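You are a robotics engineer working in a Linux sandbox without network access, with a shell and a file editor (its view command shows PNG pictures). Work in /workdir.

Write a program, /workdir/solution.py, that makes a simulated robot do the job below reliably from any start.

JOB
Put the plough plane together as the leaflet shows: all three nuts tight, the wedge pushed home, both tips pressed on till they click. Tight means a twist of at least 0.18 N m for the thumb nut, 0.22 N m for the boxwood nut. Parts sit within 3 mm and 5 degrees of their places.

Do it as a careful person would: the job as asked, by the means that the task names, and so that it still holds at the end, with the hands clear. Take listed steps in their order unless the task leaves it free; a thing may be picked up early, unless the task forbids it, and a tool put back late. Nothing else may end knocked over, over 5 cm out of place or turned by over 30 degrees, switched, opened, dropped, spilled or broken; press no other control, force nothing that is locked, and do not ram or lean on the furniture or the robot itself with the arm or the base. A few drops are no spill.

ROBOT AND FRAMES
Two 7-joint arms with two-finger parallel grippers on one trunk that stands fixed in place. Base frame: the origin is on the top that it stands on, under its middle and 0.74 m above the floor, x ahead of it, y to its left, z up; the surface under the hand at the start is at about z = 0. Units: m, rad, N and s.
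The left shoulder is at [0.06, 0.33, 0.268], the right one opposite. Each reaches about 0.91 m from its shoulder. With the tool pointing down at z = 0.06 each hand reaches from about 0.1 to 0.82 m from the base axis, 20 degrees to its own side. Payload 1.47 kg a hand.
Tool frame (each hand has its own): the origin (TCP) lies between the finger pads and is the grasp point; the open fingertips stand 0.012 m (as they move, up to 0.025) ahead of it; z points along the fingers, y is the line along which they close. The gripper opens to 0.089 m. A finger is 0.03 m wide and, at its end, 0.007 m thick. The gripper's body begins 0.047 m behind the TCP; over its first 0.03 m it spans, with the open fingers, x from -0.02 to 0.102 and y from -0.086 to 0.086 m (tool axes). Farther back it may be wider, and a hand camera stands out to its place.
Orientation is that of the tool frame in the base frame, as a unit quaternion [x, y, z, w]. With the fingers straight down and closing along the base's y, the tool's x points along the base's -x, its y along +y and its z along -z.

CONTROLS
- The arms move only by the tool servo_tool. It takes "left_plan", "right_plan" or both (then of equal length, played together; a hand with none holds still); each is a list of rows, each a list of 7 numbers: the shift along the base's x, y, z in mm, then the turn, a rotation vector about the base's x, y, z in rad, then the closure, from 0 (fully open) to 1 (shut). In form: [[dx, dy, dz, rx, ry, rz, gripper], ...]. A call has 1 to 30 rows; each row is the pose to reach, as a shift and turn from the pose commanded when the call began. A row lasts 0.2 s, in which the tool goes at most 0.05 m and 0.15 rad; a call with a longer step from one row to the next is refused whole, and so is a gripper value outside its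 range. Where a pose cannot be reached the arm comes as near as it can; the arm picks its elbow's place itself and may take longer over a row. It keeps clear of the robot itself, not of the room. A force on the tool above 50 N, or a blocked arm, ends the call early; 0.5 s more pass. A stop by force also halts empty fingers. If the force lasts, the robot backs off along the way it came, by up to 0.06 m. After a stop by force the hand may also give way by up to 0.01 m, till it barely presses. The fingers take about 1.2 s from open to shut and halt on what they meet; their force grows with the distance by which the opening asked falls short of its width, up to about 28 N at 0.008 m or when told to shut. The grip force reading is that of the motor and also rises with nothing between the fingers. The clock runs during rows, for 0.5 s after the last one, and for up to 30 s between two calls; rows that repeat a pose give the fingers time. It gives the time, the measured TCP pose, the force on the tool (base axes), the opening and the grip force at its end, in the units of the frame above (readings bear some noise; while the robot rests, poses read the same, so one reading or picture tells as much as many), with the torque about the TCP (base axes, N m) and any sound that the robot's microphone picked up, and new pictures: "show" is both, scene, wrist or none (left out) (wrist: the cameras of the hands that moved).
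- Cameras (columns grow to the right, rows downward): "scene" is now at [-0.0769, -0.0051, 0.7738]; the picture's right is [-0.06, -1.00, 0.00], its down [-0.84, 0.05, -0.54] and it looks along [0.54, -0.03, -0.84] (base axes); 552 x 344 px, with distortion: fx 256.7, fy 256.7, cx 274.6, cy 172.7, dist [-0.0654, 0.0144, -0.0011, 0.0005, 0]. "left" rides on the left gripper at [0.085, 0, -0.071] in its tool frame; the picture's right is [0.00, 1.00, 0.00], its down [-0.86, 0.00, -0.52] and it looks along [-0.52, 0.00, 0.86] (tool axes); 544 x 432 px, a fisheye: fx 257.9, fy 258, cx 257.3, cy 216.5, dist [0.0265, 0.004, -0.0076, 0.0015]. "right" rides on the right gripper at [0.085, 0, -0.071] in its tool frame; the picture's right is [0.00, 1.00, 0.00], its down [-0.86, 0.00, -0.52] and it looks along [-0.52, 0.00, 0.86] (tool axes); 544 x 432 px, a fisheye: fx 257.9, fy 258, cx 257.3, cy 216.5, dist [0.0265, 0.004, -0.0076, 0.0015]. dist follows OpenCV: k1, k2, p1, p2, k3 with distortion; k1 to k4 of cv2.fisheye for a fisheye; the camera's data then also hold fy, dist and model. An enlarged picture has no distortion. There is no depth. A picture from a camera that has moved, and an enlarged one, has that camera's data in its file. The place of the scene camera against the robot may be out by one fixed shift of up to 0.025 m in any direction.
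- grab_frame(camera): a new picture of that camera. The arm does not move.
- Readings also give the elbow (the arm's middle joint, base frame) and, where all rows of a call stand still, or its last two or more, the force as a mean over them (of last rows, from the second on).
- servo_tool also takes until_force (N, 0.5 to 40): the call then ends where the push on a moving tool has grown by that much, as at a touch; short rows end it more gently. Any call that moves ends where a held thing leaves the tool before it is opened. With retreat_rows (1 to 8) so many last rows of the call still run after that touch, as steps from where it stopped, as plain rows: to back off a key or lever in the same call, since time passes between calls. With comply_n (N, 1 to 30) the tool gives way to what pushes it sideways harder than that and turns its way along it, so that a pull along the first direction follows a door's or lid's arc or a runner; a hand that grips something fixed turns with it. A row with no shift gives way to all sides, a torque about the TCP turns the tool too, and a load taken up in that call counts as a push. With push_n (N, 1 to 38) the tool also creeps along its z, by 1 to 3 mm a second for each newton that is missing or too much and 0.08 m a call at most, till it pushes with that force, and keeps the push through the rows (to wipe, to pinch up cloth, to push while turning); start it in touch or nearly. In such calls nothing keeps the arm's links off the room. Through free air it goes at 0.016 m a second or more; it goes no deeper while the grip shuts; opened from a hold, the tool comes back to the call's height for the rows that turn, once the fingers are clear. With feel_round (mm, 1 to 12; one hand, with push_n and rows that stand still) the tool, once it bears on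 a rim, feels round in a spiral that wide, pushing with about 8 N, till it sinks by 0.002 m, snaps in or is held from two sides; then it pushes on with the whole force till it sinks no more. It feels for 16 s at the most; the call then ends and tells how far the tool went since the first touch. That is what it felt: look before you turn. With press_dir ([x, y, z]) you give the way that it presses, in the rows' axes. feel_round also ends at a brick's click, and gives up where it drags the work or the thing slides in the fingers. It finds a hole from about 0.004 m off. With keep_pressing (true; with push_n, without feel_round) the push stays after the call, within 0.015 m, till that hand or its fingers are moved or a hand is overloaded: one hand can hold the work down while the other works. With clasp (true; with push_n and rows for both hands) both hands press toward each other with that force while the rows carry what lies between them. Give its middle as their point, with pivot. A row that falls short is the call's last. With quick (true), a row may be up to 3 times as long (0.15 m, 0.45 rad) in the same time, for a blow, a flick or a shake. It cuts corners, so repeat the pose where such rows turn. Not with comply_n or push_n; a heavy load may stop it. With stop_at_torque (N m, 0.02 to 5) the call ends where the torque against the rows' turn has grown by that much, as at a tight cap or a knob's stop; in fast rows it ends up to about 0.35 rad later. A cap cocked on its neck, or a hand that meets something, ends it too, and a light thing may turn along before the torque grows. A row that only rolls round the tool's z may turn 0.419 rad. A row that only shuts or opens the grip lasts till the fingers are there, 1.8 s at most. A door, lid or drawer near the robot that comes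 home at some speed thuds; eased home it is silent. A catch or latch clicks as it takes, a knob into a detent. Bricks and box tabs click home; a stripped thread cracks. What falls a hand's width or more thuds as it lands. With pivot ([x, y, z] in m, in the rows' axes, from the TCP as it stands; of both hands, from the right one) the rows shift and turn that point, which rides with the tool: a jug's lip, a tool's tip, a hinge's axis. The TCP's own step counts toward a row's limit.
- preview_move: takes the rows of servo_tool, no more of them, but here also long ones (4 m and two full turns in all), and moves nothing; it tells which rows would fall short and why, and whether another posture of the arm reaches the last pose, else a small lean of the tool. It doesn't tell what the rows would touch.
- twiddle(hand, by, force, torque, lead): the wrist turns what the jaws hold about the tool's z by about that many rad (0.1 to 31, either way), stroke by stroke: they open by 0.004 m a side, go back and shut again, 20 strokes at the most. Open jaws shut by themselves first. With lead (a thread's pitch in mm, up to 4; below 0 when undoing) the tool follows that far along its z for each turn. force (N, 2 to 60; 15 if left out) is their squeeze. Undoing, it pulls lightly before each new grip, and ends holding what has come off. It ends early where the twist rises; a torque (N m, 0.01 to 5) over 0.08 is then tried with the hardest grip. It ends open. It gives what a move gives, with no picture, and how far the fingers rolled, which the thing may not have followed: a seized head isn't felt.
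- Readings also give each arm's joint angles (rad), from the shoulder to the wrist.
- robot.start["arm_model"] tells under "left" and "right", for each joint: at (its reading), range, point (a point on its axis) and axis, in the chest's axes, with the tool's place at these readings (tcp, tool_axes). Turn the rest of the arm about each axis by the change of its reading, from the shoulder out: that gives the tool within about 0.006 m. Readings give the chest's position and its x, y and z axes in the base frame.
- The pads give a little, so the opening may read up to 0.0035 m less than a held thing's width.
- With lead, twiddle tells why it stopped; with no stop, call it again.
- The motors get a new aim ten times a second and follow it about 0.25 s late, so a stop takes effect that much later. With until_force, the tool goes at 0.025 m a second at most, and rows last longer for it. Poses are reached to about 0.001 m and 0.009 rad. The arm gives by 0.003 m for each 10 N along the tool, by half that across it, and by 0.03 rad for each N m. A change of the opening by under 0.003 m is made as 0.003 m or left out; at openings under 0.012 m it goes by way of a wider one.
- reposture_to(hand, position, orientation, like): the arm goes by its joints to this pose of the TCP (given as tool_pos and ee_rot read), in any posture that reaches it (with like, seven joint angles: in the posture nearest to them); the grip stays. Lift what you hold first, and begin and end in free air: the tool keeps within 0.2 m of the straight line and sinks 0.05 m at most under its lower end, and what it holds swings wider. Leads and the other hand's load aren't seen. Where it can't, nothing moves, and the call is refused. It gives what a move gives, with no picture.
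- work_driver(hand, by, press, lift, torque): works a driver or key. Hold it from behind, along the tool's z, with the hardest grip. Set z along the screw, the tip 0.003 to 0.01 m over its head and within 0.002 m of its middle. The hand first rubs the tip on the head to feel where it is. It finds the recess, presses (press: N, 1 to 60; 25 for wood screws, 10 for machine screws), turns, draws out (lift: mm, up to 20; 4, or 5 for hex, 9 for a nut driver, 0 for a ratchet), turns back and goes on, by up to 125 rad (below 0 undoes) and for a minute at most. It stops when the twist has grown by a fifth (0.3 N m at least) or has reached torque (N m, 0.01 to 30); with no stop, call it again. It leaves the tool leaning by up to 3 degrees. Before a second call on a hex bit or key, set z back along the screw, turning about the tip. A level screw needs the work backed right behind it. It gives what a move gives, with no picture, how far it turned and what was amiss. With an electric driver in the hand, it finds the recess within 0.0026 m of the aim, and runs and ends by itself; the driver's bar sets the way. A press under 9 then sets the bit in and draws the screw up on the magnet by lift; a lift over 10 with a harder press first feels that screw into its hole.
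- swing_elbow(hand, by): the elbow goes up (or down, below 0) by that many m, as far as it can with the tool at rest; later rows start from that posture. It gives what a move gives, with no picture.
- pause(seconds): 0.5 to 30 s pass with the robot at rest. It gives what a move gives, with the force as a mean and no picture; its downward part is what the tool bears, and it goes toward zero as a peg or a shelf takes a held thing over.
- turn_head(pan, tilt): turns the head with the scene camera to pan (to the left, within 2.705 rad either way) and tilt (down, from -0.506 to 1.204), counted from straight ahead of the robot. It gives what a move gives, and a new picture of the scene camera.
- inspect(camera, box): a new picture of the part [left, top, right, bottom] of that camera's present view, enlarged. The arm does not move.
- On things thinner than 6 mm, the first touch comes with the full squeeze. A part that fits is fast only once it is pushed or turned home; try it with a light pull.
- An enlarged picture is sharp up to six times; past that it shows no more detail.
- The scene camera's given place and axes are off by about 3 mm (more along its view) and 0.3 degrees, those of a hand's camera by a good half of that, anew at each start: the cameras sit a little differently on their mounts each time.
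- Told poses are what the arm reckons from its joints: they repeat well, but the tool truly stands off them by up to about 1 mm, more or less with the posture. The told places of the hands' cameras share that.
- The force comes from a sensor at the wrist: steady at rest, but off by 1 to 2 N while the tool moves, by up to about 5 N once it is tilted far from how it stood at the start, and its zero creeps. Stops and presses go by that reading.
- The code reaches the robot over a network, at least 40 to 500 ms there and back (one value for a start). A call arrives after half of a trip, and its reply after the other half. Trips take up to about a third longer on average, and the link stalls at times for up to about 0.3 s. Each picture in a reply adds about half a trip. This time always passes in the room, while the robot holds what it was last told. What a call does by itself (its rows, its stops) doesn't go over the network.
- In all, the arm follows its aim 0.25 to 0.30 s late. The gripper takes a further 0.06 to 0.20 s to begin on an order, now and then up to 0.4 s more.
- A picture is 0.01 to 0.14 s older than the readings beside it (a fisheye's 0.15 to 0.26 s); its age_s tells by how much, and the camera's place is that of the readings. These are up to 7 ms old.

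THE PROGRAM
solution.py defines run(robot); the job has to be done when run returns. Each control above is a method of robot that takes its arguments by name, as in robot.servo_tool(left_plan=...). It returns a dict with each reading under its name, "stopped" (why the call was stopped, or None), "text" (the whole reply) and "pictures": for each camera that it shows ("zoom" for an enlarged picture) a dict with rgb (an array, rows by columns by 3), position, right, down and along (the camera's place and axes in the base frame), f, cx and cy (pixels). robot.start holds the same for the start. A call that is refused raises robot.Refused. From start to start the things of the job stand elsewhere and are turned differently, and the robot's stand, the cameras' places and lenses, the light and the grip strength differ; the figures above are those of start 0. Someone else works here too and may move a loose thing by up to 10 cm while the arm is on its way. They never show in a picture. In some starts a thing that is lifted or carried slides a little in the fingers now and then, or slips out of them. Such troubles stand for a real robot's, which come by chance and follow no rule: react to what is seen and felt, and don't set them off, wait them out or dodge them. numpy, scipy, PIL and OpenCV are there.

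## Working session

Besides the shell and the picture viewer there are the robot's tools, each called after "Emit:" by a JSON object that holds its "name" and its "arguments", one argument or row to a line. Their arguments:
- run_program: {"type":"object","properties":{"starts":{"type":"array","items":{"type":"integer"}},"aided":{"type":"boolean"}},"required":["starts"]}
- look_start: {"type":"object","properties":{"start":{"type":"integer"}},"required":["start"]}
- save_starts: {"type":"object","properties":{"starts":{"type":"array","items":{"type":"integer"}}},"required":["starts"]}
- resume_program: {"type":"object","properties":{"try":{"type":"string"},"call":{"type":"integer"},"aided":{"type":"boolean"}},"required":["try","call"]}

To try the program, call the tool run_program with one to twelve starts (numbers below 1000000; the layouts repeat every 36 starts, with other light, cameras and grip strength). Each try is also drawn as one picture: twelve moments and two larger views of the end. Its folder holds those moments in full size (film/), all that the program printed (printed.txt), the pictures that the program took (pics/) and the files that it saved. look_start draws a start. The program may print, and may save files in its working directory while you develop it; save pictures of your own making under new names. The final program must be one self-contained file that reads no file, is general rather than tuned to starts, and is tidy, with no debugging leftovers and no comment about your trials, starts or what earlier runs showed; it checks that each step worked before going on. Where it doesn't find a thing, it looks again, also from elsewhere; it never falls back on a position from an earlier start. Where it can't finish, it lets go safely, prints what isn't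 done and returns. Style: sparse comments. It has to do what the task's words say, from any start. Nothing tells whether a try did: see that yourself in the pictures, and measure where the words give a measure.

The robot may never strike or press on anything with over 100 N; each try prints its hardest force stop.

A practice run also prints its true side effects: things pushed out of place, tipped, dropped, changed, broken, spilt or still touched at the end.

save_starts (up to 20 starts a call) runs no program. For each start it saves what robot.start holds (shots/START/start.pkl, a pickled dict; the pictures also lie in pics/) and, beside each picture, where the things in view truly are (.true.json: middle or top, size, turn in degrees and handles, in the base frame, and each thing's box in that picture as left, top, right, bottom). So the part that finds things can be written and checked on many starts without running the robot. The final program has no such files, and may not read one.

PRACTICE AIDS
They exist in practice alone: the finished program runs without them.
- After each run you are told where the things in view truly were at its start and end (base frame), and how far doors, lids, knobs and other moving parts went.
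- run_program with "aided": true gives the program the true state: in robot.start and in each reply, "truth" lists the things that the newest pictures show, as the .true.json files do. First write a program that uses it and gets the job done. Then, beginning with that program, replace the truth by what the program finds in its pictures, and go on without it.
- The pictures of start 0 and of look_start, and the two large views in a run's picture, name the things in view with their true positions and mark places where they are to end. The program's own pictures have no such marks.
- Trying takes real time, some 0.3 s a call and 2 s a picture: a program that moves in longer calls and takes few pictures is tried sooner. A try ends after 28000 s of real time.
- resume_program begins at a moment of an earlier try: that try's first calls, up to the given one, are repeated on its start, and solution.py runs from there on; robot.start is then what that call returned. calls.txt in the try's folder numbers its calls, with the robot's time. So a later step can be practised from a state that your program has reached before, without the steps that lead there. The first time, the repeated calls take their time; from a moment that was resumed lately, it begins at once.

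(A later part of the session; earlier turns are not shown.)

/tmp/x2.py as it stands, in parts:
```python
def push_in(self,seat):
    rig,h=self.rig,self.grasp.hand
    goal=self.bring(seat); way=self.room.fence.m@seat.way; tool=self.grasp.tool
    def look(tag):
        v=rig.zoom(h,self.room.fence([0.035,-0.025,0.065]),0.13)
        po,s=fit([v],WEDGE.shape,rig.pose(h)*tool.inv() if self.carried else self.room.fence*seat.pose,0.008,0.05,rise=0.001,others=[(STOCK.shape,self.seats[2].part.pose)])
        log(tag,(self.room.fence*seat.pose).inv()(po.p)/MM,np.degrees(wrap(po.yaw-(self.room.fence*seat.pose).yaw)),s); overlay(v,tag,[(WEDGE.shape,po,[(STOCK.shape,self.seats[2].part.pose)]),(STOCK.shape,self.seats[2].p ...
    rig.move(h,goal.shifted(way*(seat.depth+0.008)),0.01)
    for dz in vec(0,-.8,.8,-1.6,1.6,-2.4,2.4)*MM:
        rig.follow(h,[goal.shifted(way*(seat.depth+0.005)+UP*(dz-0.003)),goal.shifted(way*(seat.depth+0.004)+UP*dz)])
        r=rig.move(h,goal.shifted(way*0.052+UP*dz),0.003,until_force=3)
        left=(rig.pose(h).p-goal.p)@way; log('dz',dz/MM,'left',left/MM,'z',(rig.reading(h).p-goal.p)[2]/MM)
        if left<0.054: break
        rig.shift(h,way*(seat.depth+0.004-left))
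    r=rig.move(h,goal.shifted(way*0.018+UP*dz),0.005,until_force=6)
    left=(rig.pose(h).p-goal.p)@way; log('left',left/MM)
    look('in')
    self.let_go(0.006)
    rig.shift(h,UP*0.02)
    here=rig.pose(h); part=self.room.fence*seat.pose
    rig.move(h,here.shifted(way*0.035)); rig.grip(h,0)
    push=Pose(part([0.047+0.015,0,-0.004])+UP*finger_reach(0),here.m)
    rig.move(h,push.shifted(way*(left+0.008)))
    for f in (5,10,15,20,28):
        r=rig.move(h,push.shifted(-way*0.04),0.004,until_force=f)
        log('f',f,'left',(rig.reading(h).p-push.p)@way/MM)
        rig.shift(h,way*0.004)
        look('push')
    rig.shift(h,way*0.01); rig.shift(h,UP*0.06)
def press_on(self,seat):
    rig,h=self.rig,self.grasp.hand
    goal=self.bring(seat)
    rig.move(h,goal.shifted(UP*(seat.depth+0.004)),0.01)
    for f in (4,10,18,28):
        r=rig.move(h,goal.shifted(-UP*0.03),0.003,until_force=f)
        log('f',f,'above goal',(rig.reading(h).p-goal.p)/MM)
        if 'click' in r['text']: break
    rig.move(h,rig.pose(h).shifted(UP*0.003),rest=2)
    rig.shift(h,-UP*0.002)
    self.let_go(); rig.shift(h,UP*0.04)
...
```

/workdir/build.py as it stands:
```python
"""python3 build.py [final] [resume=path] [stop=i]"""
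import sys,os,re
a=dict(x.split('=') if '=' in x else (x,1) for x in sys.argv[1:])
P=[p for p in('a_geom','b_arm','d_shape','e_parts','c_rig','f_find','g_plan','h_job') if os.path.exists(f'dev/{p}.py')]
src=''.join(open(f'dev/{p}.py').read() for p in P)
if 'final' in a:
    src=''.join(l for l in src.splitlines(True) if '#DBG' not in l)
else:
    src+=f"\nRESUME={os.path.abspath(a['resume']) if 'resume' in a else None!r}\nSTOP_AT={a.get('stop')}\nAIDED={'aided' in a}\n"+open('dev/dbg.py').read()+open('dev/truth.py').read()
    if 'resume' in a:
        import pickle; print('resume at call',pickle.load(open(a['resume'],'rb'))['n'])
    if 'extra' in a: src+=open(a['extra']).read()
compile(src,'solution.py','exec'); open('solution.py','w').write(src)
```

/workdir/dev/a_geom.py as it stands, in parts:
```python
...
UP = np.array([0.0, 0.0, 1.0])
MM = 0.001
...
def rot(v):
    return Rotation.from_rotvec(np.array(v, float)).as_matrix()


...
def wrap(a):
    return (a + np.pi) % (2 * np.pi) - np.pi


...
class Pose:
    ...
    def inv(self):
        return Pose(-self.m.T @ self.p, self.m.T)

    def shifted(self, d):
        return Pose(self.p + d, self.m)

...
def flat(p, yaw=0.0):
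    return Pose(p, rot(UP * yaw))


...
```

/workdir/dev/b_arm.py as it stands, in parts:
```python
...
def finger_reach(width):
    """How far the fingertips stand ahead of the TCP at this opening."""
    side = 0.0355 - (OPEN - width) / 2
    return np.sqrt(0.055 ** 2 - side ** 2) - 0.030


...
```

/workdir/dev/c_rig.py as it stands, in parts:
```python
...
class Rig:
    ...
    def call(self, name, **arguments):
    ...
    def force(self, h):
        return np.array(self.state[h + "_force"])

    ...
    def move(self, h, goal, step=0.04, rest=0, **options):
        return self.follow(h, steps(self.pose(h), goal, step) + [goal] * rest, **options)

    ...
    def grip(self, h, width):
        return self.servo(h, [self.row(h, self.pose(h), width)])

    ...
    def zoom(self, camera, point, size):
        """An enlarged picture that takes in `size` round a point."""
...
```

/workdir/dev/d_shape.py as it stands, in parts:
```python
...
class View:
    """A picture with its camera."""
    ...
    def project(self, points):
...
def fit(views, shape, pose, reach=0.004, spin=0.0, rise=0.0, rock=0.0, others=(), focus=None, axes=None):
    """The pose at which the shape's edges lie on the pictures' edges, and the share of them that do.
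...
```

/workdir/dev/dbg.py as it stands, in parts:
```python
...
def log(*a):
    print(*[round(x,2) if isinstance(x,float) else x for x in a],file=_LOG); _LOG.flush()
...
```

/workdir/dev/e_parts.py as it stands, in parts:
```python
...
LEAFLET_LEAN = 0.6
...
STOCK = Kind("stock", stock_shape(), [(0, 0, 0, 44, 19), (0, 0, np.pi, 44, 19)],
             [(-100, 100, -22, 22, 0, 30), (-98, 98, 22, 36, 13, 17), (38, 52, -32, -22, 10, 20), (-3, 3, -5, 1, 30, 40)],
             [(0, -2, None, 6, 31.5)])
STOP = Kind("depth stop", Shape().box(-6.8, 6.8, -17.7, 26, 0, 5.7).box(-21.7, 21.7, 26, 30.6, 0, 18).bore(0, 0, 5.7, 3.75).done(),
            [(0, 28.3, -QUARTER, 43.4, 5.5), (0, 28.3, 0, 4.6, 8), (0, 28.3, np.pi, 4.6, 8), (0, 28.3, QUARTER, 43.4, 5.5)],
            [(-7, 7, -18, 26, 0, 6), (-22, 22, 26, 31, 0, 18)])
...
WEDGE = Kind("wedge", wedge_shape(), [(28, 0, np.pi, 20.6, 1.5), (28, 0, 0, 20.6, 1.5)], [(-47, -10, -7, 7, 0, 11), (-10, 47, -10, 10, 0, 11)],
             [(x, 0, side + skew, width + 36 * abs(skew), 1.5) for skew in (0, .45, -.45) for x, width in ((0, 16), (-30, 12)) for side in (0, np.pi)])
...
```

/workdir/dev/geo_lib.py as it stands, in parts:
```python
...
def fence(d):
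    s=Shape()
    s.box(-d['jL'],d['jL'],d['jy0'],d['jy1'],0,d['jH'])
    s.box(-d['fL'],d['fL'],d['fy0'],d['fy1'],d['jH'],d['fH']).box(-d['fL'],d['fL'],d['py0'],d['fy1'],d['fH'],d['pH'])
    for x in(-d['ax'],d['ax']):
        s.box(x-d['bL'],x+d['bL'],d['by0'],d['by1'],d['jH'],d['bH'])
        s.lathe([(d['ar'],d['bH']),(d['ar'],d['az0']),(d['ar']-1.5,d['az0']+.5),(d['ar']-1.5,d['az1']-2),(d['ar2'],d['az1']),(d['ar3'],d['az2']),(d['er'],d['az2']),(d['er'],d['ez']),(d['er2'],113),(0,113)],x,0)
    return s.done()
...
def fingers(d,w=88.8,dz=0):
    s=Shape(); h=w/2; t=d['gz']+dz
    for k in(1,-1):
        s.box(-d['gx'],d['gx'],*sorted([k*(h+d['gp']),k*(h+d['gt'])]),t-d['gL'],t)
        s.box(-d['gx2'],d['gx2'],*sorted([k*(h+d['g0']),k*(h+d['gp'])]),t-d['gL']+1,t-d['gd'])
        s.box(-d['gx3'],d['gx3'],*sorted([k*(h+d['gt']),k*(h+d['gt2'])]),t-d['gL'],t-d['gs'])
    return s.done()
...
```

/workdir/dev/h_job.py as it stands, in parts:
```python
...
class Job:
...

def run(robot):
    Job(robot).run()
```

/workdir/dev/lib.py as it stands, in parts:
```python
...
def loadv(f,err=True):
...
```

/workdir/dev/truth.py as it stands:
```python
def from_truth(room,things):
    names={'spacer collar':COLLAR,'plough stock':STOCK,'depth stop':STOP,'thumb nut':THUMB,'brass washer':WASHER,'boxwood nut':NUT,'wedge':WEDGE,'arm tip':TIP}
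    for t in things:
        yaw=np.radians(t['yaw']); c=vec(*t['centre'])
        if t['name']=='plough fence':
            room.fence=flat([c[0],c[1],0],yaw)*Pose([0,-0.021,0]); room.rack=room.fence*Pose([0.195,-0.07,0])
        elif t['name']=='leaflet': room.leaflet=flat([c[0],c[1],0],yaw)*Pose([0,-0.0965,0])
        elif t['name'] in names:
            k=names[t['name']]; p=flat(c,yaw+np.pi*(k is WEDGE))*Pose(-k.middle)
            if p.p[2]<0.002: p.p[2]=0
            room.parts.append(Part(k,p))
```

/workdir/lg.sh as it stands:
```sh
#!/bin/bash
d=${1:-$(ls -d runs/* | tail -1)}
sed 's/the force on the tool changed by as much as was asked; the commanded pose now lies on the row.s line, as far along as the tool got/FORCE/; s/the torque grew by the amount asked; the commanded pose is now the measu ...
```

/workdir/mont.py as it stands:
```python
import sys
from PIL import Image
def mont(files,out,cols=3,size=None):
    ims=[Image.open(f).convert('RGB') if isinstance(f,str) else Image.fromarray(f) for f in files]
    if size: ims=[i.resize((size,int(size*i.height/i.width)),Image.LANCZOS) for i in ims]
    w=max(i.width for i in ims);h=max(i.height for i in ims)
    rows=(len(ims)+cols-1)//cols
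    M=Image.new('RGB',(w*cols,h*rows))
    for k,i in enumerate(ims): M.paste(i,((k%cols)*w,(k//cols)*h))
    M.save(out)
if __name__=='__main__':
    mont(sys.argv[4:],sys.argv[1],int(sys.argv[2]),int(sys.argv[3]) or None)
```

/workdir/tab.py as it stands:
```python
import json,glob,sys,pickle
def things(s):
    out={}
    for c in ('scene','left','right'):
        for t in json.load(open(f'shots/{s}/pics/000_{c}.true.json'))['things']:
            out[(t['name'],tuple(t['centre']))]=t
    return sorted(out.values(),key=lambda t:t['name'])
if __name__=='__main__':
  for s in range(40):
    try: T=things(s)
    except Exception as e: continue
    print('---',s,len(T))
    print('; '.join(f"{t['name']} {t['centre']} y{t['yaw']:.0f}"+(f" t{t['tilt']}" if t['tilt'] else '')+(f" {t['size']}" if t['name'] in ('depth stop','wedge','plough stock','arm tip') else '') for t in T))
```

```bash
cd /workdir; ./lg.sh | grep -v "servo right=[12] p\|servo left=[12] p" | tail -n +8
```

```text
  #64 tNone r29 grab_ camera=scene  taken
  #65 tNone r31 grab_ camera=right  taken
== fit wedge [ 0.78 -0.16  0.00] [((1.72), 'right', 0), ((2.35), 'right', 0)]
  #66 t131.0 r38 servo right=22 p[0.7432,-0.1426,0.0717] F[-0.1,0.1,0.1] T[0.01,-0.03,0.0] w0.0288 g0.0
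look wedge [ 0.60  1.49 -0.00] -0.32 0.85
  #68 t134.5 r44 servo right=6 until_force=6 p[0.7441,-0.1407,0.026] F[0.2,0.1,-0.3] T[-0.01,0.03,0.0] w0.0288 g0.0
  #70 t140.2 r53 servo right=15 p[0.396,0.0759,0.0861] F[0.4,0.1,0.0] T[-0.01,0.06,0.0] w0.0207 g22.0
held [ 0.11 -0.22  0.09] -0.15 0.82 free [ 0.87 -0.10 -0.65] [ 0.93 -0.22 -0.00]
target [ 1.44  0.86 -0.00] 0.78
  #74 t145.8 r64 servo right=5 until_force=3 p[0.4203,0.0501,0.0852] F[0.3,-0.1,-0.2] T[0.01,0.04,0.0] w0.0207 g22.0
dz 0.0 left 52.0 z -0.88
  #75 t148.1 r69 servo right=7 until_force=6 p[0.4429,0.0239,0.0853] F[0.4,0.4,-0.5] T[0.0,0.0,0.04] w0.0207 g22.1
left 18.0
in [16.80 -2.23 -0.56] -0.1 0.71
  #82 t158.2 r88 servo right=17 until_force=5 p[0.4336,0.0311,0.0798] F[0.3,0.2,0.2] T[-0.02,0.04,0.0] w0.0 g18.1 stopped in row 8 (right hand): FORCE
f 5 left 5.11
push [ 4.43 -2.62 -0.59] -0.09 0.83
  #85 t162.1 r98 servo right=13 until_force=10 p[0.4343,0.03,0.0799] F[-0.1,-0.1,0.2] T[0.04,0.04,0.0] w0.0 g17.4 stopped in row 5 (right hand): FORCE
f 10 left 3.82
push [ 3.64 -2.02 -0.34] -0.11 0.84
  #88 t166.1 r108 servo right=12 until_force=15 p[0.435,0.0294,0.0799] F[-0.3,0.5,-0.3] T[0.03,0.03,0.01] w0.0 g18.3 stopped in row 6 (right hand): FORCE
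f 15 left 2.91
push [ 2.93 -2.14 -0.37] 0.05 0.82
  #91 t170.3 r119 servo right=12 until_force=20 p[0.4349,0.029,0.0803] F[-1.0,1.6,0.7] T[-0.02,0.03,0.01] w0.0 g17.8 stopped in row 7 (right hand): FORCE
f 20 left 2.67
push [ 2.53 -2.09 -0.57] 0.1 0.84
  #94 t174.9 r132 servo right=12 until_force=28 p[0.4352,0.0278,0.0808] F[-1.0,0.7,-0.1] T[0.04,0.03,0.0] w0.0 g17.6 stopped in row 9 (right hand): FORCE
f 28 left 1.56
push [ 2.09 -2.26 -0.82] 0.15 0.82
look wedge [0.41 2.50 0.00] 0.01 0.91
checkpoint 10 after call 99
== fit arm tip [ 0.46 -0.14  0.00] [((0.15), 'left', 0), ((0.16), 'left', 0)]
  #101 t185.1 r152 repos like=[0.0,-0.395,0.0,2.056,0.0,1.48,0.0] p[0.4201,-0.3302,0.3583] F[0.2,0.0,-0.3] T[0.0,0.02,0.0] w0.0 g18.1
  #103 t191.6 r161 servo left=21 p[0.4572,-0.1461,0.073] F[0.4,-0.1,-0.1] T[0.02,0.06,0.0] w0.0129 g0.0
look arm tip [-1.07 -0.27  0.00] -0.0 0.99
  #106 t196.6 r169 servo left=6 until_force=6 p[0.4562,-0.1452,0.0273] F[0.2,-0.1,0.1] T[0.01,0.03,0.0] w0.0228 g0.0
  #108 t201.1 r179 servo left=9 p[0.5604,-0.0345,0.1643] F[-0.1,-0.1,-0.1] T[0.02,-0.03,0.0] w0.0156 g22.0
held [-0.64 -0.10  0.44] -0.13 0.9 free [ 0.01 -0.07 -0.33] [ 0.44 -1.97  0.00]
target [ 0.08 -0.99  0.00] 0.66
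  #111 t205.0 r190 servo left=15 until_force=4 p[0.5607,-0.037,0.1397] F[-0.7,0.4,1.3] T[0.04,0.06,0.0] w0.0156 g21.2 stopped in row 5 (left hand): FORCE
f 4 above goal [ 0.11 -0.61  6.28]
  #112 t206.9 r196 servo left=13 until_force=10 p[0.5617,-0.0376,0.1378] F[0.3,0.0,0.0] T[0.04,0.03,0.0] w0.0156 g22.2 stopped in row 5 (left hand): FORCE
f 10 above goal [ 1.11 -1.21  4.38]
  #113 t209.5 r206 servo left=12 until_force=18 p[0.5608,-0.0366,0.1328] F[-0.2,0.4,2.1] T[0.0,0.0,0.0] w0.0156 g22.0 stopped in row 8 (left hand): FORCE
f 18 above goal [ 0.21 -0.21 -0.62]
  #114 t212.4 r219 servo left=10 until_force=28 p[0.5611,-0.0365,0.1265] F[-0.5,0.3,1.0] T[0.05,0.05,0.02] w0.0152 g21.9 heard: snap stopped in row 10 (left hand): FORCE
f 28 above goal [ 0.51 -0.11 -6.92]
  #115 t213.9 r226 servo left=3 p[0.5607,-0.0359,0.1273] F[2.4,-0.7,-3.4] T[-0.01,-0.11,-0.02] w0.0152 g21.9
look arm tip [-1.11  0.22 -0.00] -0.0 0.97
checkpoint 11 after call 119
== fit arm tip [ 0.27 -0.09  0.00] [((0.0), 'left', 0), ((0.0), 'left', 0)]
  #120 t222.0 r244 servo left=11 p[0.2719,-0.093,0.0723] F[0.2,-0.3,-0.9] T[0.05,0.02,0.01] w0.0237 g0.1
look arm tip [-1.80  0.60  0.00] -0.0 0.99
  #122 t225.5 r250 servo left=6 until_force=6 p[0.2708,-0.0928,0.0282] F[0.3,-0.1,0.0] T[0.01,0.04,0.01] w0.0237 g0.0
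  #124 t229.6 r257 servo left=8 p[0.441,-0.0351,0.1657] F[-0.1,-0.1,-0.2] T[0.01,-0.02,0.0] w0.0156 g21.6
held [-0.73 -0.04  0.62] -0.03 0.88 free [-0.19  0.04 -0.10] [-0.23 -1.74  0.00]
target [-1.29 -0.19  0.00] 0.69
  #126 t232.0 r264 servo left=3 p[0.4392,-0.0364,0.1449] F[0.1,0.0,-0.1] T[-0.01,0.0,-0.01] w0.0156 g21.9
  #127 t233.6 r268 servo left=15 until_force=4 p[0.44,-0.0363,0.1408] F[-0.2,0.6,0.3] T[0.03,0.01,0.01] w0.0156 g22.2 stopped in row 4 (left hand): FORCE
f 4 above goal [ 0.80 -0.57  7.19]
  #128 t235.4 r273 servo left=13 until_force=10 p[0.4392,-0.0372,0.1395] F[0.2,0.0,0.4] T[0.05,-0.02,0.0] w0.0156 g21.8 stopped in row 4 (left hand): FORCE
f 10 above goal [ 0.00 -1.47  5.89]
  #129 t237.8 r282 servo left=12 until_force=18 p[0.4396,-0.0366,0.1332] F[-1.4,1.2,2.5] T[0.03,0.01,0.0] w0.0156 g21.8 stopped in row 7 (left hand): FORCE
f 18 above goal [ 0.40 -0.87 -0.41]
  #130 t240.6 r293 servo left=10 until_force=28 p[0.4406,-0.0367,0.1269] F[1.0,-0.4,0.4] T[-0.02,-0.04,-0.01] w0.0152 g21.5 heard: snap stopped in row 9 (left hand): FORCE
f 28 above goal [ 1.40 -0.97 -6.71]
  #131 t242.1 r299 servo left=3 p[0.4404,-0.0359,0.1271] F[4.8,-2.2,-5.0] T[-0.07,-0.08,-0.01] w0.0152 g22.0
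look arm tip [-1.43  0.56 -0.00] 0.0 0.98
```

```bash
cd /workdir && ls runs/024_start19/film runs/024_start19/*.jpg | tr '\n' ' '; python3 - <<'E'
exec(open('/workdir/dev/lib.py').read())
from PIL import Image
im=Image.open('runs/024_start19/film.png'); print(im.size)
a=Image.open('runs/005_start1/d11.png'); print(a.size)
E
python3 mont.py /tmp/m.png 3 540 runs/024_start19/o097*.jpg runs/024_start19/o099*.jpg runs/005_start1/d11.png || python3 mont.py /tmp/m.png 3 540 runs/024_start19/o09[5-9]*.jpg runs/005_start1/d11.png
```

```text
runs/024_start19/o063_look.jpg runs/024_start19/o067_look.jpg runs/024_start19/o071_bring.jpg runs/024_start19/o076_in.jpg runs/024_start19/o084_push.jpg runs/024_start19/o087_push.jpg runs/024_start19/o090_push.jpg runs/024_start19/o093_push.jpg runs/024_start19/o096_push.jpg runs/024_start19/o099_look.jpg runs/024_start19/o105_look.jpg runs/024_start19/o109_bring.jpg runs/024_start19/o119_look.jpg runs/024_start19/o121_look.jpg runs/024_start19/o125_bring.jpg runs/024_start19/o135_look.jpg  runs/024_start19/film: 00_107s.png 01_119s.png 02_131s.png 03_140s.png 04_148s.png 05_158s.png 06_176s.png 07_186s.png 08_197s.png 09_209s.png 10_235s.png 11_247s.png (1280, 1000)
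(544, 544)Traceback (most recent call last):
  File "/workdir/mont.py", line 12, in <module>
    mont(sys.argv[4:],sys.argv[1],int(sys.argv[2]),int(sys.argv[3]) or None)
    ~~~~^^^^^^^^^^^^^^^^^^^^^^^^^^^^^^^^^^^^^^^^^^^^^^^^^^^^^^^^^^^^^^^^^^^^
  File "/workdir/mont.py", line 4, in mont
    ims=[Image.open(f).convert('RGB') if isinstance(f,str) else Image.fromarray(f) for f in files]
         ~~~~~~~~~~^^^
    fp = builtins.open(filename, "rb")
FileNotFoundError: [Errno 2] No such file or directory: 'runs/024_start19/o097*.jpg'
```

View /tmp/m.png

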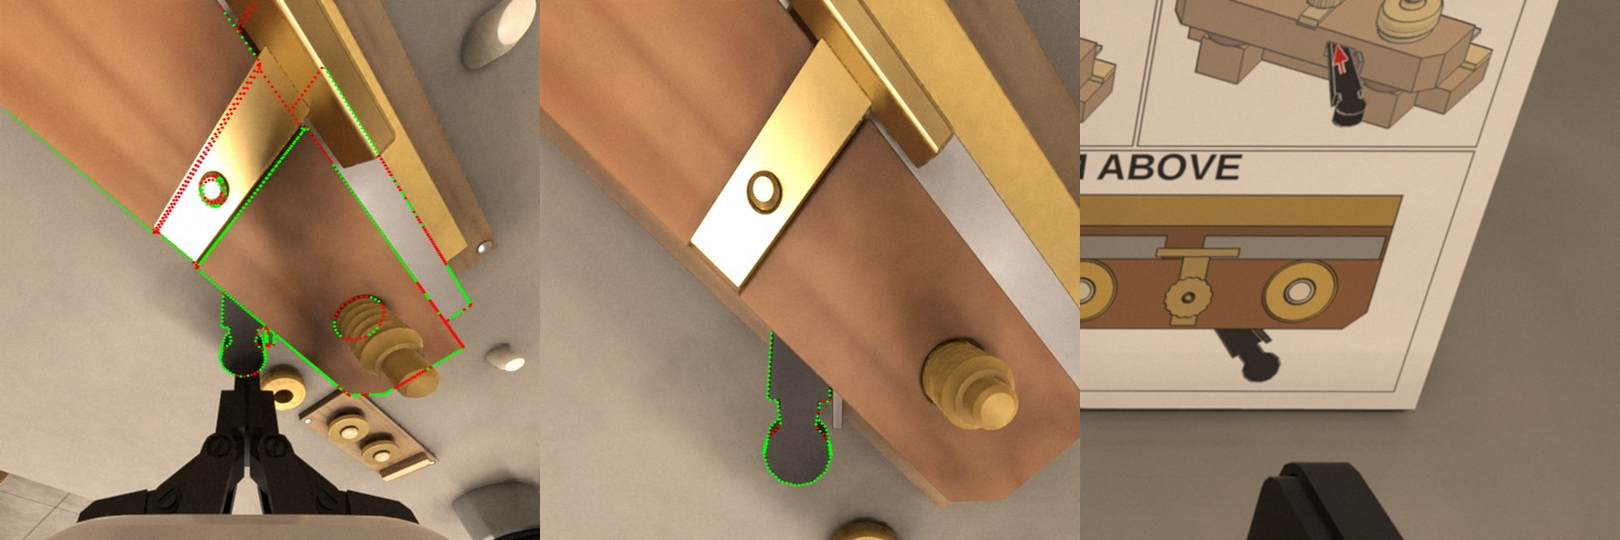

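View /workdir/runs/024_start19/film.png

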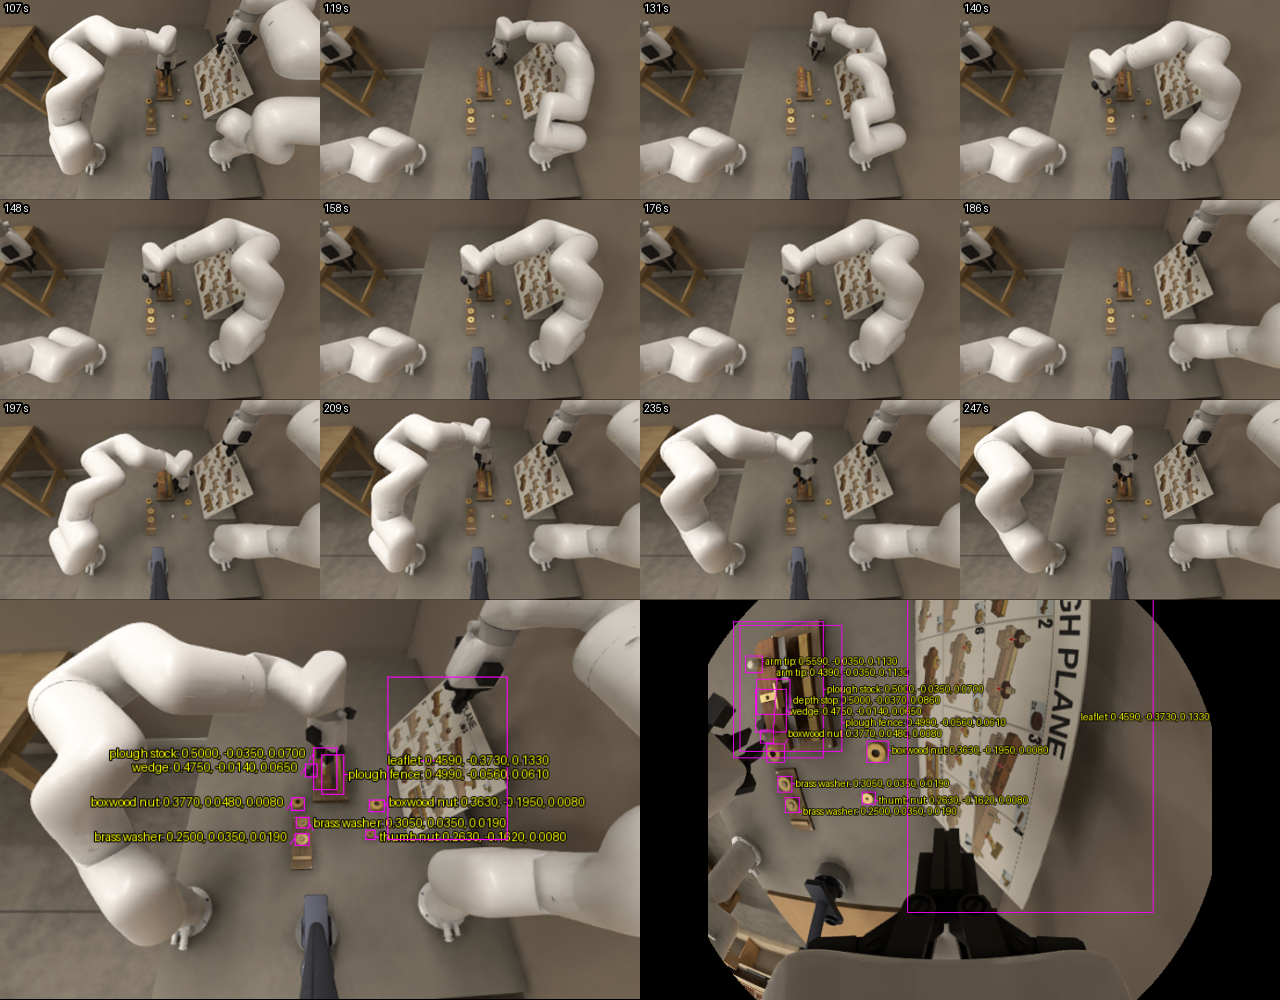

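```bash
cd /workdir && ls runs/024_start19/pics | tail -5; cat > /tmp/a4.py <<'E'
exec(open('/workdir/dev/lib.py').read())
exec(open('/workdir/dev/truth.py').read())
from tab import things
from PIL import Image
class R: parts=[]
room=R(); room.parts=[]; from_truth(room,things(1))
L=room.leaflet*Pose([0,0,0],rot([np.pi/2-LEAFLET_LEAN,0,0]))
ims=[]
for n in ('016','017'):
    d=json.load(open(f'runs/005_start1/pics/{n}_zoom.json')); d['rgb']=np.array(Image.open(f'runs/005_start1/pics/{n}_zoom.png').convert('RGB')); v=View(d)
    xs,ys=np.meshgrid(np.arange(0.04,0.21,0.0002),np.arange(0.095,0.005,-0.0002))
    uv=v.project(L(np.stack([xs,ys,0*xs],-1))).astype(np.float32); ims.append(cv2.remap(v.rgb,uv,None,cv2.INTER_CUBIC))
im=np.where(ims[1].sum(2,keepdims=True)>0,ims[1],ims[0]); Image.fromarray(cv2.resize(im,None,fx=1.6,fy=1.6,interpolation=cv2.INTER_CUBIC)).save('/tmp/m.png')
for f in ('076','084','087','090','093','096','099','109','119','125','135'):
    v=loadv(f'runs/024_start19/v{f}.pkl'); st=[p for k,p,*_ in v.parts if k is STOCK][0]
    S,s1=fit([v],STOCK.shape,st,0.003,0.02,rise=0.002,others=[(k.shape,p) for k,p,*_ in v.parts if k is STOP])
    W,s2=fit([v],WEDGE.shape,S*flat([.023,-.0175,.0095],np.radians(-49.6)),0.02 if f=='076' else 0.006,0.05,others=[(STOCK.shape,S)])
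    print(f,(S.p-st.p)/MM,round(s1,2),'wedge in stock',S.inv()(W.p)/MM,np.degrees(wrap(W.yaw-S.yaw)).round(1),round(s2,2),'head',S.inv()(W([.0368,0,0]))/MM)
E
python3 /tmp/a4.py
```

```text
150_zoom.png
154_zoom.json
154_zoom.png
165_zoom.json
165_zoom.png
076 [ 0.41  1.01 -0.13] 0.77 wedge in stock [ 32.4  -26.42   9.5 ] -49.7 0.72 head [ 56.18 -54.5    9.5 ]
084 [ 0.47  0.12 -0.26] 0.77 wedge in stock [ 24.3  -18.28   9.5 ] -49.6 0.86 head [ 48.15 -46.31   9.5 ]
087 [ 0.2  -0.26 -0.32] 0.81 wedge in stock [ 23.98 -17.85   9.5 ] -49.7 0.83 head [ 47.8  -45.91   9.5 ]
090 [ 0.66 -0.35  0.03] 0.74 wedge in stock [ 23.83 -17.3    9.5 ] -49.5 0.79 head [ 47.71 -45.29   9.5 ]
093 [ 0.64 -0.35  0.  ] 0.77 wedge in stock [ 23.57 -16.87   9.5 ] -49.6 0.88 head [ 47.41 -44.91   9.5 ]
096 [ 0.39 -0.25 -0.01] 0.75 wedge in stock [ 22.79 -16.42   9.5 ] -49.6 0.82 head [ 46.64 -44.44   9.5 ]
099 [ 0.29 -0.37 -0.54] 0.84 wedge in stock [ 22.99 -16.61   9.5 ] -49.5 0.9 head [ 46.88 -44.61   9.5 ]
109 [-1.57 -1.   -0.61] 0.76 wedge in stock [ 22.91 -16.35   9.5 ] -49.9 0.71 head [ 46.63 -44.49   9.5 ]
119 [-1.87 -0.33 -0.34] 0.78 wedge in stock [ 23.  -17.5   9.5] -49.6 0.0 head [ 46.85 -45.52   9.5 ]
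125 [-2.48  0.11 -0.48] 0.77 wedge in stock [ 23.77 -17.41   9.5 ] -49.5 0.85 head [ 47.66 -45.4    9.5 ]
135 [-0.55 -1.14  2.16] 0.59 wedge in stock [ 23.  -17.5   9.5] -49.6 0.0 head [ 46.85 -45.52   9.5 ]
```

View /tmp/m.png

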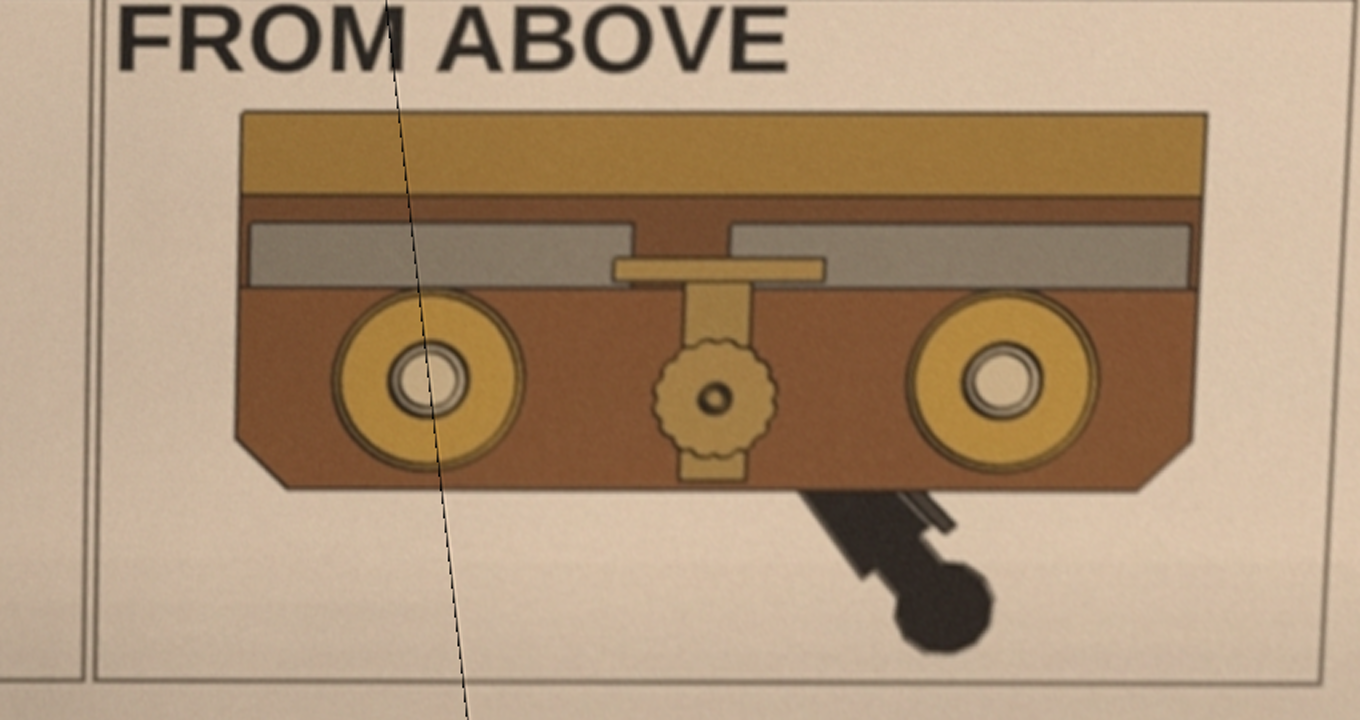

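```bash
cd /workdir
python3 - <<'E'
s=open('/tmp/x2.py').read()
a=s.index("    for f in (5,10,15,20,28):"); b=s.index("def press_on")
s=s[:a]+'''    def depth(tag):
        v=rig.zoom(h,self.room.fence([0.035,-0.025,0.065]),0.10); st=self.seats[2].part.pose
        S,s1=fit([v],STOCK.shape,st,0.003,0.02,rise=0.001,others=[(STOP.shape,self.seats[3].part.pose)])
        home=flat([.0259,-.0201,.0095],np.radians(-49.6))
        W,s2=fit([v],WEDGE.shape,S*home,0.006,0.05,others=[(STOCK.shape,S)])
        log(tag,'F',rig.force(h)@way,'out',(S*home).inv()(W.p)/MM,s1,s2,'stock',(S.p-st.p)/MM)
    for d in np.arange(0.010,-0.0105,-0.0015):
        rig.move(h,push.shifted(way*d),0.004,rest=2); a=rig.aim[h]; depth(f'd {d/MM:.1f}'); rig.aim[h]=a
    rig.move(h,push.shifted(way*0.015)); depth('free')
    for k in range(2):
        rig.call('pause',seconds=10); depth('later')
    rig.grip(h,0.028); g=Pose((self.room.fence*seat.pose)([0.048,-0.002,0.001])+UP*finger_reach(0.02),push.m); rig.move(h,g.shifted(UP*0.02)); rig.move(h,g); rig.grip(h,0)
    for d in np.arange(0.002,0.0125,0.002):
        rig.move(h,g.shifted(way*d),0.004,rest=2); a=rig.aim[h]; depth(f'pull {d/MM:.1f}'); rig.aim[h]=a
    raise SystemExit
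'''+s[b:]+'''
def run(robot):
    try: Job(robot).run()
    except SystemExit: pass
'''
open('/tmp/x3.py','w').write(s)
E
python3 build.py stop=10 resume=runs/016_start19/ck9b.pkl extra=/tmp/x3.py
```

```text
resume at call 56
```

Emit:
{"name": "resume_program", "arguments": {
  "try": "016_start19",
  "call": 56,
  "aided": true
}}

```text
start 19: the program ran to its end; ended at 235 s after 75 calls; force stops 0; side effects: pp wedge is still touched; picture: runs/025_start19/film.png
truly, at the start (base frame, m): plough stock middle [0.724, 0.016, 0.02], turned 119.0 degrees; wedge middle [0.701, -0.189, 0.006], turned -59.0 degrees; depth stop middle [0.149, 0.118, 0.009], turned 153.0 degrees; spacer collar middle [0.596, -0.186, 0.006], turned -88.0 degrees; brass washer middle [0.305, 0.035, 0.019], turned -180.0 degrees; spacer collar middle [0.448, 0.1, 0.006], turned 91.0 degrees; brass washer middle [0.25, 0.035, 0.019], turned 180.0 degrees; thumb nut middle [0.263, -0.162, 0.008], turned 12.0 degrees; boxwood nut middle [0.363, -0.195, 0.008], turned 126.0 degrees; arm tip middle [0.272, -0.093, 0.009], turned -116.0 degrees; boxwood nut middle [0.377, 0.048, 0.008], turned 18.0 degrees; arm tip middle [0.457, -0.145, 0.009], turned -22.0 degrees; leaflet middle [0.459, -0.373, 0.133], turned 180.0 degrees; plough fence middle [0.5, -0.056, 0.061], turned 180.0 degrees
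truly, at the end (base frame, m): plough stock middle [0.499, -0.034, 0.07], turned 180.0 degrees; wedge middle [0.471, -0.009, 0.065], turned -50.0 degrees; depth stop middle [0.5, -0.036, 0.086], turned -180.0 degrees; brass washer middle [0.305, 0.035, 0.019], turned -180.0 degrees; brass washer middle [0.25, 0.035, 0.019], turned 180.0 degrees; thumb nut middle [0.263, -0.162, 0.008], turned 12.0 degrees; boxwood nut middle [0.363, -0.195, 0.008], turned 126.0 degrees; arm tip middle [0.272, -0.093, 0.009], turned -116.0 degrees; boxwood nut middle [0.377, 0.048, 0.008], turned 18.0 degrees; arm tip middle [0.457, -0.145, 0.009], turned -22.0 degrees; plough fence middle [0.499, -0.055, 0.061], turned 180.0 degrees; leaflet middle [0.459, -0.373, 0.133], turned 180.0 degrees
```

```bash
cd /workdir; ./lg.sh | grep  "^d\|^pull\|later\|^free\|heard\|^held\|FAIL"
```

```text
FAILED the wedge is not where it was
held [ 0.58 -0.11 -0.36] -0.08 0.85 free [ 0.04  0.04 -0.37] [-0.20 -0.00  0.00]
dz 0.0 left 52.0 z 0.18
d 10.0 F -0.35 out [ 2.07 -0.02 -0.00] 0.74 0.8 stock [0.27 1.07 0.27]
d 8.5 F -0.13 out [ 0.91 -0.18 -0.00] 0.79 0.84 stock [0.08 0.75 0.06]
d 7.0 F -0.01 out [-0.27 -0.11 -0.00] 0.74 0.8 stock [0.21 0.84 0.32]
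d 5.5 F 0.15 out [-1.45 -0.08 -0.00] 0.74 0.8 stock [ 0.31  0.64 -0.02]
d 4.0 F 2.19 out [-1.76 -0.07 -0.00] 0.74 0.83 stock [0.25 0.56 0.08]
d 2.5 F 3.93 out [-2.10 -0.04 -0.00] 0.79 0.84 stock [ 0.04  0.16 -0.03]
d 1.0 F 4.59 out [-2.42 -0.06 -0.00] 0.74 0.83 stock [0.12 0.02 0.04]
d -0.5 F 6.26 out [-2.78 -0.05 -0.00] 0.75 0.82 stock [ 0.40 -0.05 -0.20]
d -2.0 F 7.27 out [-3.37 -0.10 -0.00] 0.74 0.83 stock [ 0.10 -0.01 -0.16]
d -3.5 F 8.42 out [-3.79 -0.09 -0.00] 0.73 0.82 stock [ 0.04 -0.04 -0.13]
d -5.0 F 9.91 out [-4.37 -0.11 -0.00] 0.74 0.78 stock [-0.05 -0.14  0.19]
d -6.5 F 11.1 out [-4.92 -0.11 -0.00] 0.73 0.82 stock [ 0.25 -0.25  0.09]
d -8.0 F 11.82 out [-5.44 -0.12 -0.00] 0.74 0.81 stock [ 0.20 -0.02  0.25]
d -9.5 F 12.84 out [-6.03 -0.11 -0.00] 0.73 0.81 stock [0.17 0.01 0.25]
free F -0.48 out [-6.12  0.06 -0.00] 0.75 0.93 stock [ 0.36 -0.14  0.01]
later F -0.45 out [-6.13  0.05 -0.00] 0.74 0.93 stock [ 0.38 -0.17  0.06]
later F -0.27 out [-6.14  0.05  0.00] 0.74 0.93 stock [ 0.39 -0.18  0.06]
pull 2.0 F -1.82 out [-5.49  0.17 -0.00] 0.71 0.7 stock [-0.03  0.80 -0.01]
pull 4.0 F -2.72 out [-4.99  0.35 -0.00] 0.65 0.77 stock [-0.36  1.55  0.64]
pull 6.0 F -4.59 out [-4.26  0.30 -0.00] 0.6 0.73 stock [-0.97  1.96  0.42]
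pull 8.0 F -4.51 out [-3.67  0.37 -0.00] 0.68 0.75 stock [-0.55  2.15  0.14]
pull 10.0 F -5.6 out [-3.13  0.44 -0.00] 0.67 0.74 stock [-1.36  2.32  0.23]
pull 12.0 F 0.67 out [ 3.36  0.40 -0.00] 0.73 0.77 stock [-0.64  1.65  0.28]
```

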